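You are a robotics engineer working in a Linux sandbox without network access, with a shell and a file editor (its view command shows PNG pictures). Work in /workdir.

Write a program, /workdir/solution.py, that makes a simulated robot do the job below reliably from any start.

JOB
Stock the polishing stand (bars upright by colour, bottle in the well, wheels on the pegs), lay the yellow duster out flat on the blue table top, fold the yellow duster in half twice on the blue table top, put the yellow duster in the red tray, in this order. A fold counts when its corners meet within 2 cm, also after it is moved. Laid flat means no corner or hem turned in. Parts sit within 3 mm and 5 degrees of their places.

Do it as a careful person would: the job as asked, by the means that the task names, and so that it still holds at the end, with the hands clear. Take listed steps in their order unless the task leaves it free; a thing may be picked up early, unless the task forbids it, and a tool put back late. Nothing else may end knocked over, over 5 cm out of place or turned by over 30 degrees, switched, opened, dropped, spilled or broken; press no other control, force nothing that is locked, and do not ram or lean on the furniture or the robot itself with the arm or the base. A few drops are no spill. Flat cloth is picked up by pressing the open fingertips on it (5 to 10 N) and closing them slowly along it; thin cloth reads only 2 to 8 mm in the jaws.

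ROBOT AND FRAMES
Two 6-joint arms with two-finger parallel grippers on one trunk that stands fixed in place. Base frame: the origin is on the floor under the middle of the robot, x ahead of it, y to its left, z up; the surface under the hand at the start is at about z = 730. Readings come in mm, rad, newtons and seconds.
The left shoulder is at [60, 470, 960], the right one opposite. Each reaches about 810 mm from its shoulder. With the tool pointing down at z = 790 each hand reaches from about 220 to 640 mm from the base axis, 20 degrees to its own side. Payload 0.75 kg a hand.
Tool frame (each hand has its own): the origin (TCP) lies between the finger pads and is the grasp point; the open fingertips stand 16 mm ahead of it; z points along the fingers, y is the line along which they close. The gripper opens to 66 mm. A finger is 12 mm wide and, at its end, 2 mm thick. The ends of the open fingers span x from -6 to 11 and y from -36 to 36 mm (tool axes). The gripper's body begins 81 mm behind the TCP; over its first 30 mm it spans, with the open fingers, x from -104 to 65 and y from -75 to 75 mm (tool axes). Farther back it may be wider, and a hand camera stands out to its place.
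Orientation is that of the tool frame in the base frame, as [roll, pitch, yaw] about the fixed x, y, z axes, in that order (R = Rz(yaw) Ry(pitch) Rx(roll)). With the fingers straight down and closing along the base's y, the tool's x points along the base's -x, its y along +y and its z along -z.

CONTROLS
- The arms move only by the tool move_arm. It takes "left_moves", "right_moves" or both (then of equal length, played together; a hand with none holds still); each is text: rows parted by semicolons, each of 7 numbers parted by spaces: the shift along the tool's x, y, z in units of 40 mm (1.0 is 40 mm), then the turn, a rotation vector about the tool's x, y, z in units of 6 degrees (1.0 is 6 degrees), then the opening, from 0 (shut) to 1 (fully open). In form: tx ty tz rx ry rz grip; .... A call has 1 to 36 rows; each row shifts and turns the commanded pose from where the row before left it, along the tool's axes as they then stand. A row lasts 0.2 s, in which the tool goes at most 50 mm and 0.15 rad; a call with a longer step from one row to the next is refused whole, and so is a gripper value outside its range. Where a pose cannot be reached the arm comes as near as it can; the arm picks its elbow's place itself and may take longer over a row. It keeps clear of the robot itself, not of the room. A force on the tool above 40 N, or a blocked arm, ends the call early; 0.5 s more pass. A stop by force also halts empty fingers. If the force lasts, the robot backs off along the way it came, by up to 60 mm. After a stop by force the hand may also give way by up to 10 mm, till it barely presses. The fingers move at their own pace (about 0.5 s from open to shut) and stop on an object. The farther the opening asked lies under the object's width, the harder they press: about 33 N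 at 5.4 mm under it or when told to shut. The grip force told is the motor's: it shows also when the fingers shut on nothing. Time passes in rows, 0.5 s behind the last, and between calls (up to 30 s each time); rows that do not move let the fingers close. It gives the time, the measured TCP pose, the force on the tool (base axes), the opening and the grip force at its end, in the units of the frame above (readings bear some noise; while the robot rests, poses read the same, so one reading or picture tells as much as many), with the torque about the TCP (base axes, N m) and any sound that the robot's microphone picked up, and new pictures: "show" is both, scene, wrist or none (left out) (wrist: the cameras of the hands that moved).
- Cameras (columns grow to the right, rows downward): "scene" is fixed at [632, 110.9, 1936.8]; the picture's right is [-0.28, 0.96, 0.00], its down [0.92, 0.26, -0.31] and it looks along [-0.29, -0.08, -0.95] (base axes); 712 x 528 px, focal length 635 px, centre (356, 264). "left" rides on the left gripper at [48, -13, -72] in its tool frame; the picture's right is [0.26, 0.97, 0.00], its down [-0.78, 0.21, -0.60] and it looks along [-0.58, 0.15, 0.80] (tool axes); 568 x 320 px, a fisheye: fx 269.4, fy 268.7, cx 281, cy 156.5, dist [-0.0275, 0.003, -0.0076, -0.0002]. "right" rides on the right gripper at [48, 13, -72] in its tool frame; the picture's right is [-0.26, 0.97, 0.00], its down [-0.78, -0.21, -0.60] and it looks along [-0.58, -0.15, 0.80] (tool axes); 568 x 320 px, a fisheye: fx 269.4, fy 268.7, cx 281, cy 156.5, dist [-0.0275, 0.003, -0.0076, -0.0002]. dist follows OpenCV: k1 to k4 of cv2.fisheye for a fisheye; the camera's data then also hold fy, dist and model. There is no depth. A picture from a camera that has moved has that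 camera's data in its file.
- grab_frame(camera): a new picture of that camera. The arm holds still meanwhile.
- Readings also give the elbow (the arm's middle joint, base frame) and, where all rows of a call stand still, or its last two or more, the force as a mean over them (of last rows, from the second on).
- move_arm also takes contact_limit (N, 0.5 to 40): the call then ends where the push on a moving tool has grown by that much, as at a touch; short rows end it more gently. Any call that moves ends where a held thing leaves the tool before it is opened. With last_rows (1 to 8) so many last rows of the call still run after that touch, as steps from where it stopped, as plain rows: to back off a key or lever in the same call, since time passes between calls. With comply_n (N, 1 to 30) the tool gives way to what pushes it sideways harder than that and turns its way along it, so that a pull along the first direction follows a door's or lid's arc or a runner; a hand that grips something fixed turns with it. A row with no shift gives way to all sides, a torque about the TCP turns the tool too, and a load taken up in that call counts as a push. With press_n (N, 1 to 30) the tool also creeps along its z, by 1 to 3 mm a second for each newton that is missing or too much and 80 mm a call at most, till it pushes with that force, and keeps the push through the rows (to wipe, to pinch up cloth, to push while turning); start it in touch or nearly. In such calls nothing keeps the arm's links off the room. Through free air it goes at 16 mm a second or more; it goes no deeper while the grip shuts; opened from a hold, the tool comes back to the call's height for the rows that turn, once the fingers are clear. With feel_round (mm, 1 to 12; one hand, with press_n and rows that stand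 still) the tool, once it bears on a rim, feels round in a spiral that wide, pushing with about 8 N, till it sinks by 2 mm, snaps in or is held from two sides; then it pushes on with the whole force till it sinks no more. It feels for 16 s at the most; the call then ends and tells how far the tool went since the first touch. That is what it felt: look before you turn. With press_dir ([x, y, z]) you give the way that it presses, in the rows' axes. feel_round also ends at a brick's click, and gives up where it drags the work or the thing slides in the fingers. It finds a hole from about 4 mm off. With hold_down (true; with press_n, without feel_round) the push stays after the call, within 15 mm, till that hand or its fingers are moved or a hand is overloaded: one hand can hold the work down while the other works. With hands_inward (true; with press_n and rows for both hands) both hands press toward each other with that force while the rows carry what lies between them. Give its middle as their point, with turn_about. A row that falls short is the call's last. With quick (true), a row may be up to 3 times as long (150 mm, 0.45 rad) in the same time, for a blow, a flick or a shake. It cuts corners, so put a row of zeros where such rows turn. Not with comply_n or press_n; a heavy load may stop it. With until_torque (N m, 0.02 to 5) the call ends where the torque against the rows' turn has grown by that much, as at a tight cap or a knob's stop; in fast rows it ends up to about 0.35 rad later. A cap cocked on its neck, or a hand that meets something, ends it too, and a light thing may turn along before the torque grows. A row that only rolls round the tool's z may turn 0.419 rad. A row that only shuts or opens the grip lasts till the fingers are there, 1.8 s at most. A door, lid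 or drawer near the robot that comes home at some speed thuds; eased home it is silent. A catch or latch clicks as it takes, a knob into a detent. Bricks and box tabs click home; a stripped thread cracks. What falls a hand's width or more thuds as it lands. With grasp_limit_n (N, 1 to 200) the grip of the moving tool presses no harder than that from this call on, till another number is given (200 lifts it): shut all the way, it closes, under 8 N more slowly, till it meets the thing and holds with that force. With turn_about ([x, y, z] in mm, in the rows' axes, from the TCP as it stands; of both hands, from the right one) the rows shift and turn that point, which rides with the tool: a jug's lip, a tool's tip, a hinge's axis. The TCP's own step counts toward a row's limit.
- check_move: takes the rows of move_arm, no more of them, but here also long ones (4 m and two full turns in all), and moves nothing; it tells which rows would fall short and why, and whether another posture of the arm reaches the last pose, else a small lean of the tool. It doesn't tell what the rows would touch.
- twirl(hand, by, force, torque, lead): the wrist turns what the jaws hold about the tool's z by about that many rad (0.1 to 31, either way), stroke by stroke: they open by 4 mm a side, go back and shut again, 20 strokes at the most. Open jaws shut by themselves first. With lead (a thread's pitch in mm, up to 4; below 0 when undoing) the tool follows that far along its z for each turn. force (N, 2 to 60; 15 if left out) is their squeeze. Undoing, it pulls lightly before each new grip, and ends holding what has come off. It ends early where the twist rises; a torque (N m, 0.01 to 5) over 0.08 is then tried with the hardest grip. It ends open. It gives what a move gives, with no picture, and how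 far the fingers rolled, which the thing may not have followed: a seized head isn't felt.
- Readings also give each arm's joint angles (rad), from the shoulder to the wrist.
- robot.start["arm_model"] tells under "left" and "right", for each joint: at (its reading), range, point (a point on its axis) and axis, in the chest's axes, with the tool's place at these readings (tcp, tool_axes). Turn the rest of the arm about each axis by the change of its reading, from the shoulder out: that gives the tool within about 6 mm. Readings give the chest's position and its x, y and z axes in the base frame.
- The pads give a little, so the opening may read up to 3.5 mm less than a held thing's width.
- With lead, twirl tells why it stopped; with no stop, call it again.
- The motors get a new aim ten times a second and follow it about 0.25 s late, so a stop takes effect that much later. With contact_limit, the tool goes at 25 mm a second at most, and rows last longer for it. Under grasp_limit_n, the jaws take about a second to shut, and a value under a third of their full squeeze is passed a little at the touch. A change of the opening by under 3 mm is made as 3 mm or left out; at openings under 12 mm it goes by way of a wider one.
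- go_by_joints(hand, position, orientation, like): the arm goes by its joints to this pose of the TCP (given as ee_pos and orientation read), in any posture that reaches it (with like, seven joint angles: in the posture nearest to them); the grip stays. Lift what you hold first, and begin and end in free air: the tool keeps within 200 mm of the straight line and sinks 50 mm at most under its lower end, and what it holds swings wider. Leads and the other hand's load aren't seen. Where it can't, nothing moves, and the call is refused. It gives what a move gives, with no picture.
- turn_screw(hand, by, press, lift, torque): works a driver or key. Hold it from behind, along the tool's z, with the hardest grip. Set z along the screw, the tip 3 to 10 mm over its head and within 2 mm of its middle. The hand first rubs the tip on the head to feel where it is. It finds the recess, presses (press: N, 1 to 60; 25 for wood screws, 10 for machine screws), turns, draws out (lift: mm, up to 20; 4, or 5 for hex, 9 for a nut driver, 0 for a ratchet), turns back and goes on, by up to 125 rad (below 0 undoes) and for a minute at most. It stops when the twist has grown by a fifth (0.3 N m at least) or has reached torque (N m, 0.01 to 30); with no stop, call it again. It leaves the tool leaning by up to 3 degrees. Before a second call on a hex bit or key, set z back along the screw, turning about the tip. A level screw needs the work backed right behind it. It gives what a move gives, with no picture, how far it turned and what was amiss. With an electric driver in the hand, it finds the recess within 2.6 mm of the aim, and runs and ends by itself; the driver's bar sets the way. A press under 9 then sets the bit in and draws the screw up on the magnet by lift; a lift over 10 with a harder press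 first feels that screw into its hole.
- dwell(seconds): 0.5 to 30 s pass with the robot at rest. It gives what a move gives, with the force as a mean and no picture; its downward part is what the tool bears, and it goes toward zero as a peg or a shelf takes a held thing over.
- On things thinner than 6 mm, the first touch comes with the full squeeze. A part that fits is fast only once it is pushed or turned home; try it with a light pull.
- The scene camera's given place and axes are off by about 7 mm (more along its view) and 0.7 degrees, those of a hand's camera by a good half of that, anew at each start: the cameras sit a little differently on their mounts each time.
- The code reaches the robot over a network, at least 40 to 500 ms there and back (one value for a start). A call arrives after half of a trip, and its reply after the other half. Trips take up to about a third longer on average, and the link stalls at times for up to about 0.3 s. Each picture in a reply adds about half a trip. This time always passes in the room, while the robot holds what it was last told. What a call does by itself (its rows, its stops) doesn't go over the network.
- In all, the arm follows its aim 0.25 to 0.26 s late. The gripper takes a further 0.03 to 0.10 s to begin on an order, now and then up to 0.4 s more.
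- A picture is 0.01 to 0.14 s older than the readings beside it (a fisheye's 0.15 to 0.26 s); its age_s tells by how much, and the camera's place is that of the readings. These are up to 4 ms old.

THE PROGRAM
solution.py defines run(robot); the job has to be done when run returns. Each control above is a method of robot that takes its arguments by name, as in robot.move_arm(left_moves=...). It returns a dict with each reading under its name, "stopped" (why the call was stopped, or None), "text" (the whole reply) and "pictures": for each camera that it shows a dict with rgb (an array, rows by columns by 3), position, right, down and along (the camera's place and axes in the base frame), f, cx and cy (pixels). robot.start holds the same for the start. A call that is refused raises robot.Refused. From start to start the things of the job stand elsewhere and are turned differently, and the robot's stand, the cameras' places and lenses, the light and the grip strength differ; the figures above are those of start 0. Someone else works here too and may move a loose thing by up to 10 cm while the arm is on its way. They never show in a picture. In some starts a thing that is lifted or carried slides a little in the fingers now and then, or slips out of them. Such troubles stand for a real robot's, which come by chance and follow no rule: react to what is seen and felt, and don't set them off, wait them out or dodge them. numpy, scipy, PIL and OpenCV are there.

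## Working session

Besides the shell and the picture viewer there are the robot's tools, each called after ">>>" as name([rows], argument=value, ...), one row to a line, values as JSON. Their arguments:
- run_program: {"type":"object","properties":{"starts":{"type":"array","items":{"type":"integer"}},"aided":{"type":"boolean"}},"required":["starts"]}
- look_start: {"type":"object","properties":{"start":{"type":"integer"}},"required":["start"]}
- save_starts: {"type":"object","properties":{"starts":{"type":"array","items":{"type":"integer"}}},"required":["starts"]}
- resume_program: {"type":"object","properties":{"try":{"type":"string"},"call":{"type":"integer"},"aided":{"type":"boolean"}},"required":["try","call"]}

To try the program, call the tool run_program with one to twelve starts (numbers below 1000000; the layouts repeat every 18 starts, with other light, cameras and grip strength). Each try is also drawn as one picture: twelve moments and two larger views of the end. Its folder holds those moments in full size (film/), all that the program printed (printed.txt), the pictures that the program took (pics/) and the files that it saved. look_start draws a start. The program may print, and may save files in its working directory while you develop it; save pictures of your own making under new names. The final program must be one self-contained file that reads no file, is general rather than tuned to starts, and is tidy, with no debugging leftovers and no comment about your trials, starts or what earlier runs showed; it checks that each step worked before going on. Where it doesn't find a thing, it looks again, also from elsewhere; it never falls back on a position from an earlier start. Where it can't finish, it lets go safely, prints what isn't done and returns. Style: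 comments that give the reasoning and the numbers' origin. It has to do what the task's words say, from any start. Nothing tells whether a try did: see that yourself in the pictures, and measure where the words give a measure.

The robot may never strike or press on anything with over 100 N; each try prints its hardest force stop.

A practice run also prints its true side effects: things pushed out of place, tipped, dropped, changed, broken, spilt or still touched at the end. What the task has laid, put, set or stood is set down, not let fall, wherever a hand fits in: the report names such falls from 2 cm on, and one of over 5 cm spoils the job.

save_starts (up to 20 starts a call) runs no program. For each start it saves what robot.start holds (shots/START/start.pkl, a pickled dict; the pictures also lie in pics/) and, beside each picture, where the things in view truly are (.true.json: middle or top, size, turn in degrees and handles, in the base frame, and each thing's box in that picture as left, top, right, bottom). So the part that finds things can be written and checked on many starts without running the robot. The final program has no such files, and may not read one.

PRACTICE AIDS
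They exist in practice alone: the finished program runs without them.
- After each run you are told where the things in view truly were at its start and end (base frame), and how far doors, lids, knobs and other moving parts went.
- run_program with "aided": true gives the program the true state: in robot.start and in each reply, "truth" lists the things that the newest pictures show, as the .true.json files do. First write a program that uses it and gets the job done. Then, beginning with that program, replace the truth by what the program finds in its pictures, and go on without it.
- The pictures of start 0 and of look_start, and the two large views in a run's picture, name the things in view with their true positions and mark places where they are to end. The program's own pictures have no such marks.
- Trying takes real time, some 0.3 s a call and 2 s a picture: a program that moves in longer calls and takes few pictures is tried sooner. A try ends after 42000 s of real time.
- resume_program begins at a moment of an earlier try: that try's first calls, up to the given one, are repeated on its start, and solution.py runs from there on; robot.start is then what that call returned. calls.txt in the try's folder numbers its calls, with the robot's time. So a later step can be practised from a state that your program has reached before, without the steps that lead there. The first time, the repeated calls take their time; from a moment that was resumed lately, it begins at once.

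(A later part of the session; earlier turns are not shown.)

View /workdir/v/a.png

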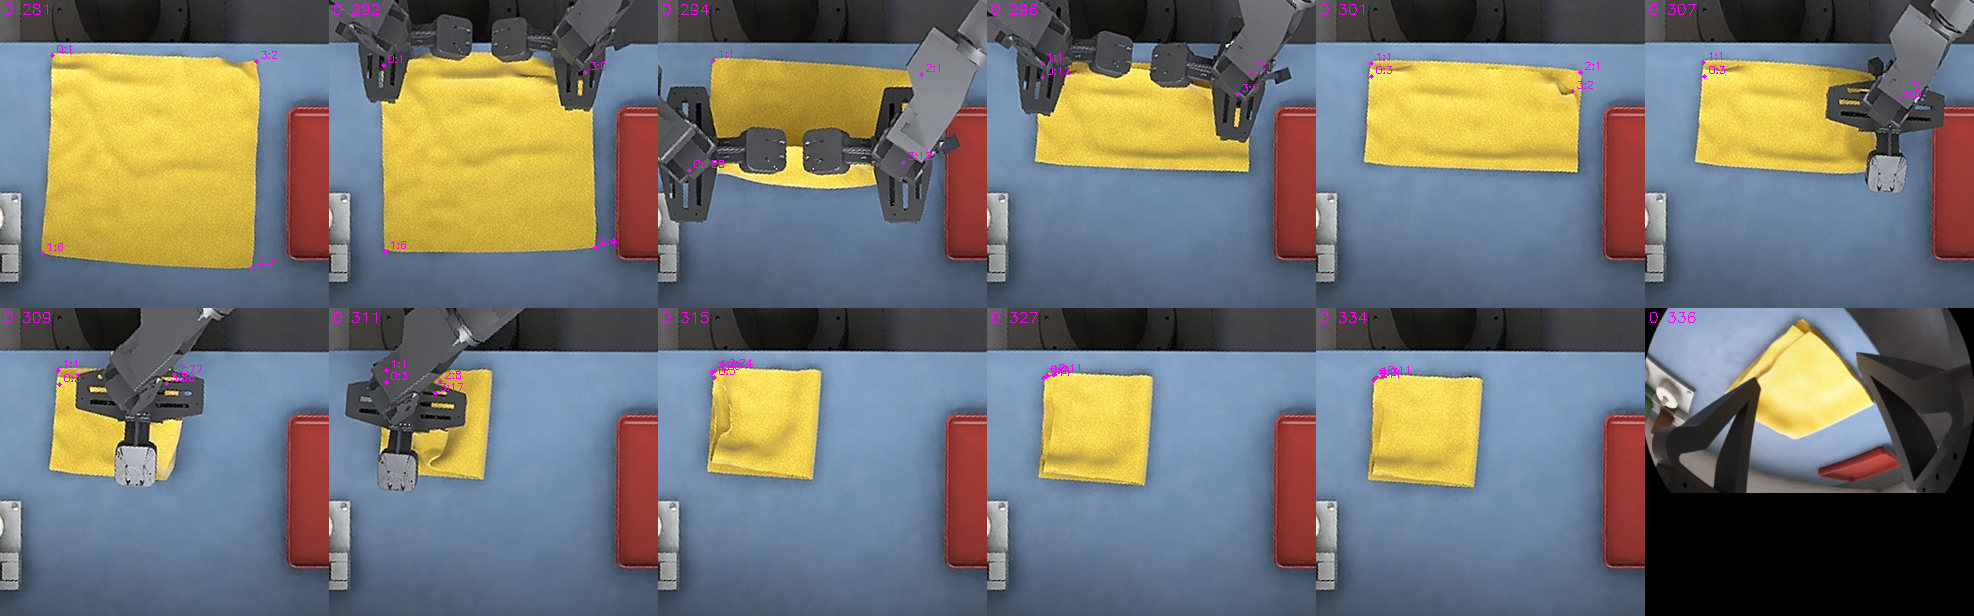

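```bash
cd /workdir
echo "086_start0/ck334.pkl" >> dev/resume.txt; echo "086_start0/ck301.pkl" >> dev/resume.txt; cp -r src src_old7
python3 - <<'P'
s=open('src/80_fold.py').read()
a=s.index("    def comb(")
s=s[:a]+'''    def into_tray(self, cloth):
        """Take the packet by the edge of its last fold, and lay it in the tray with that edge in front."""
        arm, (middle, ahead, size) = self.left, cloth.frame()
        edge, out = cloth.end(left_of(ahead), size[0], middle, 60)
        self.straddle(arm, cloth.nearest(edge + TRAY_DX * ahead), -out, TRAY_SPAN, END_OUT, TRAY_THICK)
        cloth_truth(self, "pinched!")
        way, start = self.tray.R[:2, 1], tips(arm)[:2]
        end, heading = self.tray.p[:2] + TRAY_END * way + TRAY_DX * self.tray.R[:2, 0], heading_of(arm.pose) + angle_of(way) - angle_of(out)
        if TRAY_DRAG:
            self.carry(arm, [at(start + 5 * out, 50), at(end - 130 * way, 70), at(end - 50 * way, 60), at(end - 10 * way, 35), at(end, 18)], heading, 12)
        else:
            self.carry(arm, [at(start - 15 * out, 70), at(start - 40 * out, 165), at(end - 115 * way, 165)], heading, 15)
            cloth_truth(self, "hung!")
            self.carry(arm, [at(end - step * way, height) for step, height in ((108, 135), (85, 100), (37, 62), (14, 30), (0, 18))], heading, 12)
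        cloth_truth(self, "laid")
        self.let_go(arm)
'''
s=s.replace("COMB_HEIGHT = 13.0                      # four layers lie 11 high\n","TRAY_DX, TRAY_SPAN, TRAY_THICK, TRAY_END, TRAY_DRAG = 0.0, 52.0, 4.0, 42.0, False\n")
open('src/80_fold.py','w').write(s)
m=open('dev/main_k4.py').read()
m=m.replace("def all2(w, c):","def tr(w, c): w.into_tray(c); c = rel(w, 'tray'); peek(w, w.left, c.middle, 0, 10, 100); w.park(); return c\ndef all2(w, c):")
open('dev/main_k4.py','w').write(m)
P
cat > dev/queue.txt <<'E'
tr(w,c)
G(TRAY_DRAG=True); tr(w,c)
E
./b.sh main_k4; cat src/45_room.py | head -64
```

```text
# ---------------------------------------------------------------- keeping the hand clear

TIP_X = 3.4                             # the middle of the fingertips along the tool's x
FLIGHT = 105.0                          # over the table; the tallest thing, the bottle in its well, is 86


def spaced(*ranges):
    return np.array(list(itertools.product(*(np.linspace(a, b, int((b - a) / 14) + 2) if b > a else [a]
                                             for a, b in ranges))))


# The gripper's body as described, and a box round the camera.
HAND_BODY = np.vstack([spaced((-104, 65), (-75, 75), (-81, -81)), spaced((30, 72), (-34, 34), (-61, -61)),
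                       spaced((72, 72), (-34, 34), (-110, -75)), spaced((65, 65), (-75, 75), (-125, -95)),
                       spaced((-104, -104), (-40, 40), (-125, -95)), spaced((45, 45), (-40, 40), (-200, -140))])


def hand_points(width):
    """Points on the hand in the tool frame. The fingers widen and thicken from their tips on."""
    fingers = [(x, side * (width / 2 + out), TIP - up) for up in range(0, 76, 6) for side in (-1, 1)
               for x in (-1.4 - 0.19 * up, 8.2 + 0.15 * up) for out in (0.0, 2 + 0.6 * up)]
    return np.vstack([fingers, HAND_BODY])


class Columns:
    """Obstacles as upright columns: (pose, half sizes, rounding, top over the table) each."""

    def __init__(self, columns):
        self.middles = np.array([pose.p[:2] for pose, *_ in columns])
        self.turns = np.exp(-1j * np.array([pose.yaw for pose, *_ in columns]))
        self.halves, self.radii, self.tops = (np.array([column[k] for column in columns], float) for k in (1, 2, 3))

    def clearance(self, points):
        local = ((points[:, None, :2] - self.middles) @ (1, 1j)) * self.turns
        dx, dy = np.abs(local.real) - self.halves[:, 0], np.abs(local.imag) - self.halves[:, 1]
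        aside = np.hypot(dx.clip(0), dy.clip(0)) + np.maximum(dx, dy).clip(None, 0) - self.radii
        over = points[:, 2:] - TABLE_Z - self.tops
        return (np.hypot(aside.clip(0), over.clip(0)) + np.maximum(aside, over).clip(None, 0)).min()


class Pilot(Finder):
    """Moves the hands between the things."""

    def obstacles(self, but=None):
        stand = self.stand
        columns = [(on_table(PLATFORM_X - 500, 0), (500, 590), 0, PLATFORM_Z - TABLE_Z),
                   (self.table * Pose((TABLE_HALF[0] + 470, 0, 0)), (500, 2000), 0, 2000),    # the wall's rails
                   (stand * Pose((np.mean(RACK[:2]), np.mean(RACK[2:]), 0)),
                    (np.ptp(RACK[:2]) / 2, np.ptp(RACK[2:]) / 2), 0, RACK_TOP),
                   (stand * Pose((*WELL, 0)), (0, 0), WELL_RADIUS, RACK_TOP)]
        columns += [(stand * Pose((*peg, 0)), (0, 0), 5, PEG_TOP) for peg in PEGS]
        columns += [(self.tray * Pose(R=rot_z(k * np.pi / 2)) * Pose((TRAY_HALF - 3, 0, 0)), (3, TRAY_HALF), 0, TRAY_RIM)
                    for k in range(4)]
        for part in self.loose + self.seated:
            if part is but:
                continue
            top = part.points[:, 2].max() - TABLE_Z
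            if part.upright and part.kind != "bar":
                columns.append((part.pose, (0, 0), SHAPES[part.kind][:, 0].max(), top))
            else:
                (x, y), size, angle = cv2.minAreaRect(part.points[:, :2].astype(np.float32))
                columns.append((on_table(x, y, angle * DEG), np.divide(size, 2), 0, top))
        return Columns(columns)
```

>>> resume_program(try="086_start0", call=334, aided=true)

```text
start 0: the program ran to its end; ended at 859 s after 18 calls; force stops 0; side effects: none; picture: runs/087_start0/film.png
truly, at the start (base frame, mm): compound bar middle [380.0, -221.0, 766.0], turned -118.0 degrees; compound bar middle [386.0, -277.0, 766.0], turned 44.0 degrees; compound bar middle [316.0, 28.0, 766.0], turned 109.0 degrees; felt wheel middle [332.0, -69.0, 739.0], turned 58.0 degrees; felt wheel middle [305.0, -216.0, 739.0], turned 76.0 degrees; felt wheel middle [303.0, -331.0, 739.0], turned 110.0 degrees; polish bottle middle [433.0, -381.0, 770.0], turned -48.0 degrees; yellow duster middle [505.0, 97.0, 750.0], its own corners [[527.0, 59.0, 731.0], [508.0, -37.0, 733.0], [458.0, 104.0, 799.0], [561.0, 197.0, 731.0]], 30% lying open; blue table top top [493.0, 80.0, 730.0], turned 90.0 degrees; red tray top [450.0, 375.0, 734.0], turned 90.0 degrees; red tray middle [450.0, 375.0, 742.0], turned -90.0 degrees
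truly, at the end (base frame, mm): compound bar middle [562.0, -142.0, 774.0], turned -91.0 degrees; compound bar middle [563.0, -201.0, 774.0], turned 90.0 degrees; compound bar middle [563.0, -263.0, 774.0], turned 90.0 degrees; felt wheel middle [500.0, -146.0, 747.0], turned 20.0 degrees; felt wheel middle [500.0, -314.0, 747.0], turned 47.0 degrees; felt wheel middle [500.0, -230.0, 747.0], turned 88.0 degrees; polish bottle middle [561.0, -330.0, 778.0], turned -1.0 degrees; yellow duster middle [449.0, 372.0, 742.0], its own corners [[375.0, 307.0, 735.0], [385.0, 317.0, 735.0], [376.0, 310.0, 743.0], [390.0, 292.0, 740.0]], 26% lying open; blue table top top [493.0, 80.0, 730.0], turned 90.0 degrees; red tray top [450.0, 375.0, 734.0], turned 90.0 degrees; brown spares box left lid wing middle [332.0, -685.0, 731.0], turned to 0.0 degrees (shut 90.0, open 0.0); white tray middle [192.0, 682.0, 740.0], turned 0.0 degrees; brown spares box lid flap middle [428.0, -587.0, 731.0], turned to 0.0 degrees (shut 90.0, open 0.0); brown spares box lid middle [428.0, -688.0, 731.0], turned to 0.0 degrees (shut 90.0, open 0.0); brown spares box left back ear middle [322.0, -795.0, 731.0], turned to 0.0 degrees (shut 90.0, open 0.0); brown spares box back wall middle [428.0, -795.0, 731.0], turned to -0.0 degrees (shut 90.0, open 0.0)
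truly, parts that move: brown spares box left lid wing turns from 90 (shut) to 0 (open) degrees: 0 at the start, 0 to 0 on the way, 0 at the end; brown spares box lid turns from 90 (shut) to 0 (open) degrees: 0 at the start, 0 to 0 on the way, 0 at the end; brown spares box lid flap turns from 90 (shut) to 0 (open) degrees: 0 at the start, 0 to 0 on the way, 0 at the end; brown spares box left back ear turns from 90 (shut) to 0 (open) degrees: 0 at the start, 0 to 0 on the way, 0 at the end; brown spares box back wall turns from 90 (shut) to 0 (open) degrees: -0 at the start, -0 to -0 on the way, -0 at the end; brown spares box right lid wing turns from 90 (shut) to 0 (open) degrees: 0 at the start, 0 to 0 on the way, 0 at the end
```

>>> resume_program(try="086_start0", call=334, aided=true)

```text
start 0: the program ran to its end; ended at 856 s after 17 calls; force stops 0; side effects: none; picture: runs/088_start0/film.png
truly, at the start (base frame, mm): compound bar middle [380.0, -221.0, 766.0], turned -118.0 degrees; compound bar middle [386.0, -277.0, 766.0], turned 44.0 degrees; compound bar middle [316.0, 28.0, 766.0], turned 109.0 degrees; felt wheel middle [332.0, -69.0, 739.0], turned 58.0 degrees; felt wheel middle [305.0, -216.0, 739.0], turned 76.0 degrees; felt wheel middle [303.0, -331.0, 739.0], turned 110.0 degrees; polish bottle middle [433.0, -381.0, 770.0], turned -48.0 degrees; yellow duster middle [505.0, 97.0, 750.0], its own corners [[527.0, 59.0, 731.0], [508.0, -37.0, 733.0], [458.0, 104.0, 799.0], [561.0, 197.0, 731.0]], 30% lying open; blue table top top [493.0, 80.0, 730.0], turned 90.0 degrees; red tray top [450.0, 375.0, 734.0], turned 90.0 degrees; red tray middle [450.0, 375.0, 742.0], turned -90.0 degrees
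truly, at the end (base frame, mm): compound bar middle [562.0, -142.0, 774.0], turned -91.0 degrees; compound bar middle [563.0, -201.0, 774.0], turned 90.0 degrees; compound bar middle [563.0, -263.0, 774.0], turned 90.0 degrees; felt wheel middle [500.0, -146.0, 747.0], turned 20.0 degrees; felt wheel middle [500.0, -314.0, 747.0], turned 47.0 degrees; felt wheel middle [500.0, -230.0, 747.0], turned 88.0 degrees; polish bottle middle [561.0, -330.0, 778.0], turned -1.0 degrees; yellow duster middle [441.0, 368.0, 739.0], its own corners [[371.0, 296.0, 737.0], [370.0, 296.0, 735.0], [369.0, 310.0, 745.0], [377.0, 295.0, 745.0]], 27% lying open; blue table top top [493.0, 80.0, 730.0], turned 90.0 degrees; red tray top [450.0, 375.0, 734.0], turned 90.0 degrees; brown spares box left lid wing middle [332.0, -685.0, 731.0], turned to 0.0 degrees (shut 90.0, open 0.0); white tray middle [192.0, 682.0, 740.0], turned 0.0 degrees; brown spares box lid flap middle [428.0, -587.0, 731.0], turned to 0.0 degrees (shut 90.0, open 0.0); brown spares box lid middle [428.0, -688.0, 731.0], turned to 0.0 degrees (shut 90.0, open 0.0); brown spares box left back ear middle [322.0, -795.0, 731.0], turned to 0.0 degrees (shut 90.0, open 0.0); brown spares box back wall middle [428.0, -795.0, 731.0], turned to -0.0 degrees (shut 90.0, open 0.0)
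truly, parts that move: brown spares box left lid wing turns from 90 (shut) to 0 (open) degrees: 0 at the start, 0 to 0 on the way, 0 at the end; brown spares box lid flap turns from 90 (shut) to 0 (open) degrees: 0 at the start, 0 to 0 on the way, 0 at the end; brown spares box lid turns from 90 (shut) to 0 (open) degrees: 0 at the start, 0 to 0 on the way, 0 at the end; brown spares box left back ear turns from 90 (shut) to 0 (open) degrees: 0 at the start, 0 to 0 on the way, 0 at the end; brown spares box back wall turns from 90 (shut) to 0 (open) degrees: -0 at the start, -0 to -0 on the way, -0 at the end
```

```bash
cd /workdir && dev/fk.sh 087 088; DY=150 python3 dev/sv.py 6 1.4 087:all 088:all
```

```text
== 087_start0
334 JOB tr(w,c)
340 pinched left [361.4 52.3 4.6] [ 7.3 2.9 -2. ] 9.30
341 pinched! [[285,-47,2],[283,-45,1],[286,-34,11],[290,-50,11]]  top 28.00 
343 hung! [[376,306,42],[380,311,36],[373,280,61],[386,278,42]]  top 178.00 
345 laid [[376,308,5],[385,318,5],[377,311,13],[390,293,10]]  top 43.00 
349 = tray [[375,307,5],[385,317,5],[376,310,13],[390,292,10]] top 42.00 {10: 14,20: 9,21: 14,30: 22,31: 26,32: 23} [150. 145.]
== 088_start0
334 JOB G(TRAY_DRAG=True); tr(w,c)
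340 pinched left [361.1 51.8 4.7] [ 7.7 0.4 -2.2] 9.10
341 pinched! [[286,-52,2],[284,-50,1],[287,-38,11],[292,-54,11]]  top 28.00 
344 laid [[371,297,7],[371,297,5],[369,312,15],[378,296,15]]  top 32.00 
348 = tray [[371,296,7],[370,296,5],[369,310,15],[377,295,15]] top 29.00 {10: 2,20: 16,21: 17,30: 10,31: 12,32: 17} [150. 147.]
```

View /workdir/v/a.png

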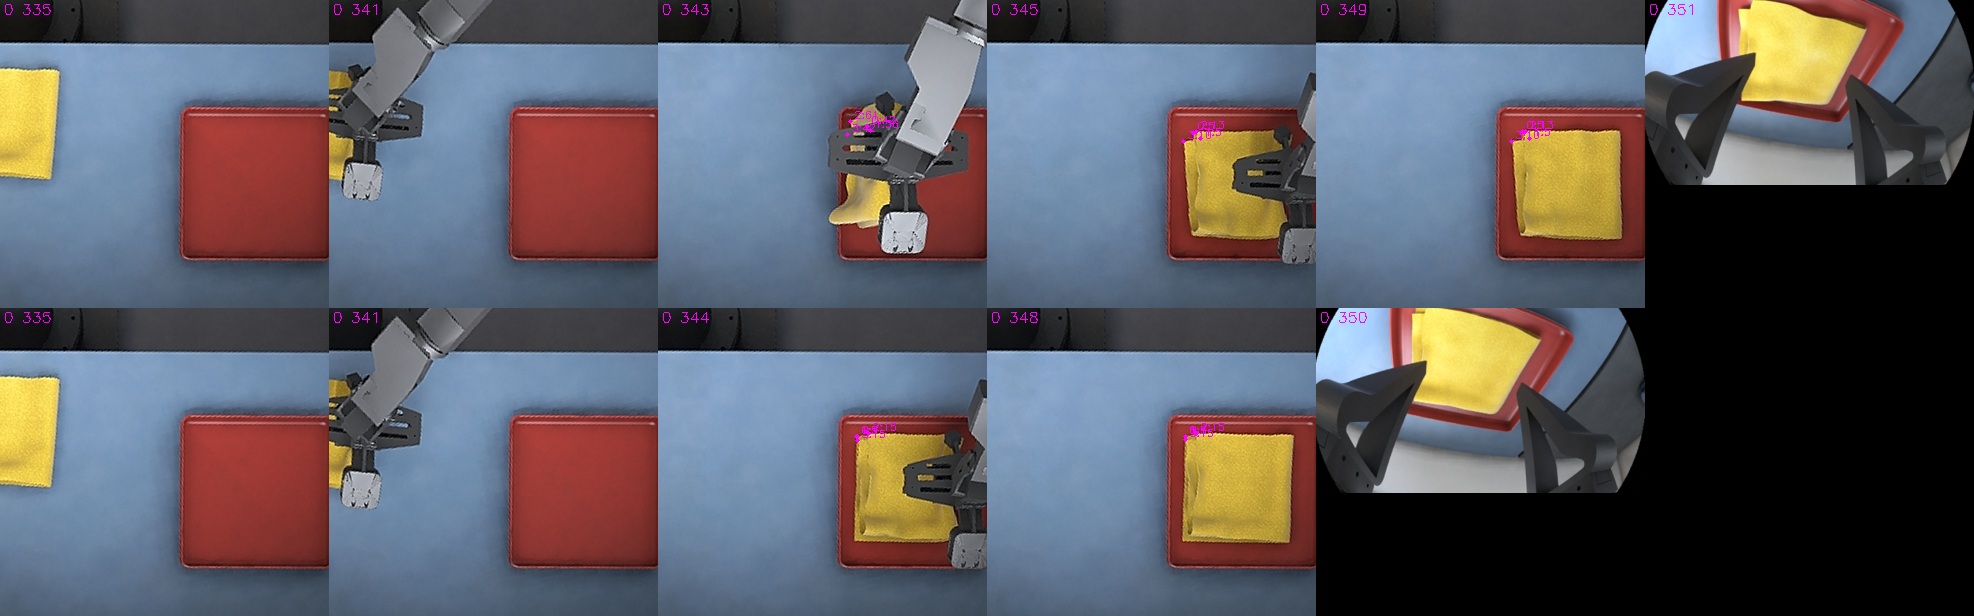

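```bash
cd /workdir
cat > dev/t41.py <<'E'
"""all corners/hems in SPREAD pictures vs truth"""
from off import *
import re,lib
rows=[]
for d in sorted(sum((glob.glob('/workdir/runs/%s_*'%r) for r in sys.argv[1:]),[])):
    log=open(d+'/out.txt').read(); last=''
    for m in re.finditer(r'\[(\d+) \S+ \S+\] (DOING|LOST) (\S+)',log):
        n=int(m.group(1)); f=d+'/v%03d.pkl'%n
        if m.group(2)=='LOST' or not os.path.exists(f): continue
        v=load(f); c=lib.cloth_in(v); t=[np.array(t['own_corners']) for t in v.truth if t['name']=='yellow duster']
        if not t or not c: continue
        t=t[0]; seen=v.lift(v.project(t),2)[:,:2]; before=m.group(3)[:-1]
        ks=c.corners()
        for k in ks:
            rows.append(('k',d[14:],n,before[-1:],norm(seen-k.point).min()<10,k.chance,k.doubt,k.angle/DEG,norm(k.point-c.middle),norm(k.point-c.middle)-max(norm(q.point-c.middle) for q in ks),c.area/292**2))
        for h in c.hems():
            a,b=norm(seen-h.start).min()<10,norm(seen-h.end).min()<12
            rows.append(('h',d[14:],n,before[-1:],a and (b or not h.whole),h.chance,h.doubt,h.length,h.whole,angle_of(h.inward)/DEG,c.area/292**2))
pickle.dump(rows,open('/tmp/rows.pkl','wb'))
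E
cd dev && sed -i '1a import os' t41.py && time python3 t41.py 030 039 045 && python3 - <<'P'
import pickle,numpy as np
R=pickle.load(open('/tmp/rows.pkl','rb'))
K=[r for r in R if r[0]=='k' and r[10]<0.8]; H=[r for r in R if r[0]=='h' and r[10]<0.8]
def tab(rows,ci,cb,di,db):
    for a,b in zip(cb,cb[1:]):
        print('%.2f-%.2f'%(a,b),' '.join('%3d/%3d'%(sum(r[4] for r in s),len(s)) for c,d in zip(db,db[1:]) for s in [[r for r in rows if a<=r[ci]<b and c<=r[di]<d]]))
print('corners chance x doubt'); tab(K,5,[0,.05,.2,.4,.6,.8,1.01],6,[0,1.5,2.5,3.3,4.5,99])
print('corners chance x angle'); tab(K,5,[0,.05,.2,.4,.6,.8,1.01],7,[0,60,75,85,95,105,180])
print('after T, farthest'); tab([r for r in K if r[3]=='T' and r[9]>-25],5,[0,.05,.2,.4,.6,.8,1.01],6,[0,1.5,2.5,3.3,4.5,99])
print('after T, other'); tab([r for r in K if r[3]=='T' and r[9]<=-25],5,[0,.05,.2,.4,.6,.8,1.01],6,[0,1.5,2.5,3.3,4.5,99])
print('part hems'); tab([r for r in H if not r[8]],5,[0,.2,.4,.6,.8,1.01],6,[0,1.5,2.5,3.3,4.5])
print('whole hems'); tab([r for r in H if r[8]],5,[0,.2,.4,.6,.8,1.01],6,[0,1.5,2.5,3.3,4.5])
P
```

```text
corners chance x doubt
0.00-0.05   0/  0   0/  0   1/ 11   1/ 27  58/216
0.05-0.20   1/  3   1/ 22   3/ 42   8/ 60  11/ 50
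0.20-0.40   2/  9   9/ 32   6/ 31  11/ 33   9/ 22
0.40-0.60  11/ 25   9/ 33   4/ 12   2/  9  15/ 20
0.60-0.80  40/ 54  19/ 27   1/  6   6/  8   3/  4
0.80-1.01  63/ 70   1/  7   3/  3   1/  1   6/  8
corners chance x angle
0.00-0.05   0/  0   0/  0   0/  0   0/  0   1/  8  59/246
0.05-0.20   3/  6   2/  3   4/ 11   1/ 13   5/ 47   9/ 97
0.20-0.40   4/  5   8/ 26   6/ 25  11/ 28   7/ 27   1/ 16
0.40-0.60  12/ 14   3/ 11   7/ 18  12/ 31   7/ 23   0/  2
0.60-0.80   3/  4   4/  5  15/ 24  31/ 50  16/ 16   0/  0
0.80-1.01   6/  7   1/  3   0/  3  63/ 72   4/  4   0/  0
after T, farthest
0.00-0.05   0/  0   0/  0   0/  2   0/  3   4/ 16
0.05-0.20   0/  0   1/  2   0/  7   1/ 11   3/ 13
0.20-0.40   0/  0   2/  8   2/  5   5/  8   3/  8
0.40-0.60   2/  3   0/  3   0/  3   0/  4   5/  7
0.60-0.80   6/  7   2/  2   1/  2   1/  1   2/  2
0.80-1.01  10/ 10   0/  1   2/  2   0/  0   0/  1
after T, other
0.00-0.05   0/  0   0/  0   0/  2   0/  3  15/ 65
0.05-0.20   0/  0   0/  2   0/  3   0/ 10   0/ 10
0.20-0.40   0/  0   1/  3   0/  3   1/  2   1/  1
0.40-0.60   0/  0   1/  2   1/  1   0/  0   0/  1
0.60-0.80   4/  7   0/  0   0/  0   1/  1   0/  0
0.80-1.01   3/  3   0/  0   0/  0   0/  0   1/  1
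part hems
0.00-0.20   2/  4   1/ 29   5/ 61  10/110
0.20-0.40   4/  7   8/ 33   5/ 27   8/ 28
0.40-0.60  18/ 34  12/ 31   3/  7   2/  9
0.60-0.80  55/ 74  32/ 42   1/  5   7/  8
0.80-1.01  96/103   2/  9   4/  4   1/  1
whole hems
0.00-0.20   0/  0   0/  0   0/  0   0/  2
0.20-0.40   0/  0   0/  1   0/  3   0/  2
0.40-0.60   0/  1   1/  8   0/  4   0/  2
0.60-0.80   0/  4   0/  3   0/  1   0/  3
0.80-1.01   8/ 10   3/  7   2/  4   1/  2
real	0m8.167s
user	0m7.396s
sys	0m0.687s
```

```bash
cd /workdir/dev && cat > t42.py <<'E'
"""T moves: pinch place vs truth -> result"""
from off import *
import re,lib,os
for r in sys.argv[1:]:
  out=[]
  for d in sorted(glob.glob('/workdir/runs/%s_*'%r)):
    log=open(d+'/out.txt').read()
    ms=list(re.finditer(r'\[(\d+) \S+ \S+\] DOING (\S+)',log))
    for m,m2 in zip(ms,ms[1:]):
        seg=log[m.end():m2.start()]
        if m.group(2)[-1]!='T' or 'LOST' in seg: continue
        p=re.search(r'pressed (\w+) \[([^\]]*)\]',seg); w=re.search(r'pinched \w+ \[.*\] (\S+)',seg)
        v,v2=(load(d+'/v%03d.pkl'%int(x.group(1))) for x in (m,m2))
        t,t2=([np.array(t['own_corners']) for t in x.truth if t['name']=='yellow duster'][0] for x in (v,v2))
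        tip=np.array(p.group(2).split(),float); c=lib.cloth_in(v2); seen=v2.lift(v2.project(t2),2)[:,:2]
        hs=[h for h in c.hems() if norm(seen-h.start).min()<10]
        ks=[k.chance for k in c.corners() if norm(seen-k.point).min()<10]
        out.append((round(norm((t-tip)[:,:2]).min()),float(w.group(1)),p.group(1)[0],round(max(ks,default=0),1),round(max([h.length for h in hs if h.chance>.4],default=0)),round(c.area/292**2,2)))
  print(r,' '.join('%d/w%.1f%s>c%.1f,h%d,a%.2f |'%o for o in sorted(out)))
E
python3 t42.py 029 030 039 045
```

```text
029 
030 
039 6/w3.9l>c0.7,h110,a0.39 | 9/w3.0l>c0.5,h139,a0.37 | 16/w2.6l>c0.8,h151,a0.37 | 16/w4.1l>c0.0,h0,a0.30 | 18/w1.9l>c0.9,h204,a0.48 | 23/w2.8l>c0.9,h0,a0.32 | 32/w1.9l>c0.8,h152,a0.40 | 34/w4.4l>c0.8,h164,a0.30 | 35/w2.0l>c0.9,h198,a0.51 | 35/w2.6l>c0.0,h0,a0.41 | 37/w2.5l>c0.9,h240,a0.51 | 41/w2.7l>c0.5,h141,a0.31 | 42/w3.4l>c0.2,h0,a0.34 | 43/w2.0l>c0.3,h0,a0.39 | 43/w4.9l>c0.2,h0,a0.32 | 44/w3.7l>c0.4,h0,a0.32 | 47/w1.7l>c0.0,h0,a0.37 | 48/w3.3l>c0.8,h147,a0.51 | 50/w8.3l>c0.5,h139,a0.34 |
045 12/w2.5l>c0.9,h222,a0.53 | 18/w1.7l>c0.6,h0,a0.50 | 22/w5.3l>c0.0,h0,a0.34 | 28/w8.1l>c0.0,h0,a0.39 | 35/w11.7l>c0.0,h0,a0.24 | 38/w4.3l>c1.0,h223,a0.45 | 39/w2.3l>c0.3,h0,a0.27 | 39/w9.0l>c0.2,h0,a0.22 | 41/w2.8l>c0.2,h0,a0.37 | 42/w3.8l>c0.2,h0,a0.23 | 42/w4.0l>c0.0,h0,a0.36 | 43/w2.2l>c0.0,h0,a0.35 | 43/w2.5l>c0.3,h0,a0.28 | 45/w6.3l>c0.0,h0,a0.25 | 45/w8.0l>c0.7,h251,a0.26 | 46/w7.3l>c0.2,h0,a0.31 | 50/w2.9l>c0.9,h220,a0.47 | 51/w4.3l>c0.8,h196,a0.40 | 54/w5.5l>c0.9,h124,a0.39 | 54/w8.5l>c0.3,h0,a0.40 | 60/w7.7l>c0.7,h169,a0.34 | 60/w7.8l>c0.7,h102,a0.31 | 61/w3.8l>c0.0,h0,a0.28 | 64/w4.4l>c0.0,h0,a0.31 | 65/w4.7l>c0.7,h0,a0.30 | 66/w6.2l>c0.0,h0,a0.33 | 66/w7.8l>c0.7,h0,a0.39 | 67/w1.9l>c0.9,h179,a0.55 | 68/w1.9l>c1.0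,h195,a0.63 | 70/w2.5l>c0.0,h0,a0.51 | 73/w3.4l>c0.7,h158,a0.43 | 76/w7.8l>c0.9,h102,a0.35 | 79/w4.7l>c0.3,h0,a0.28 | 88/w4.7l>c0.9,h117,a0.41 |
```

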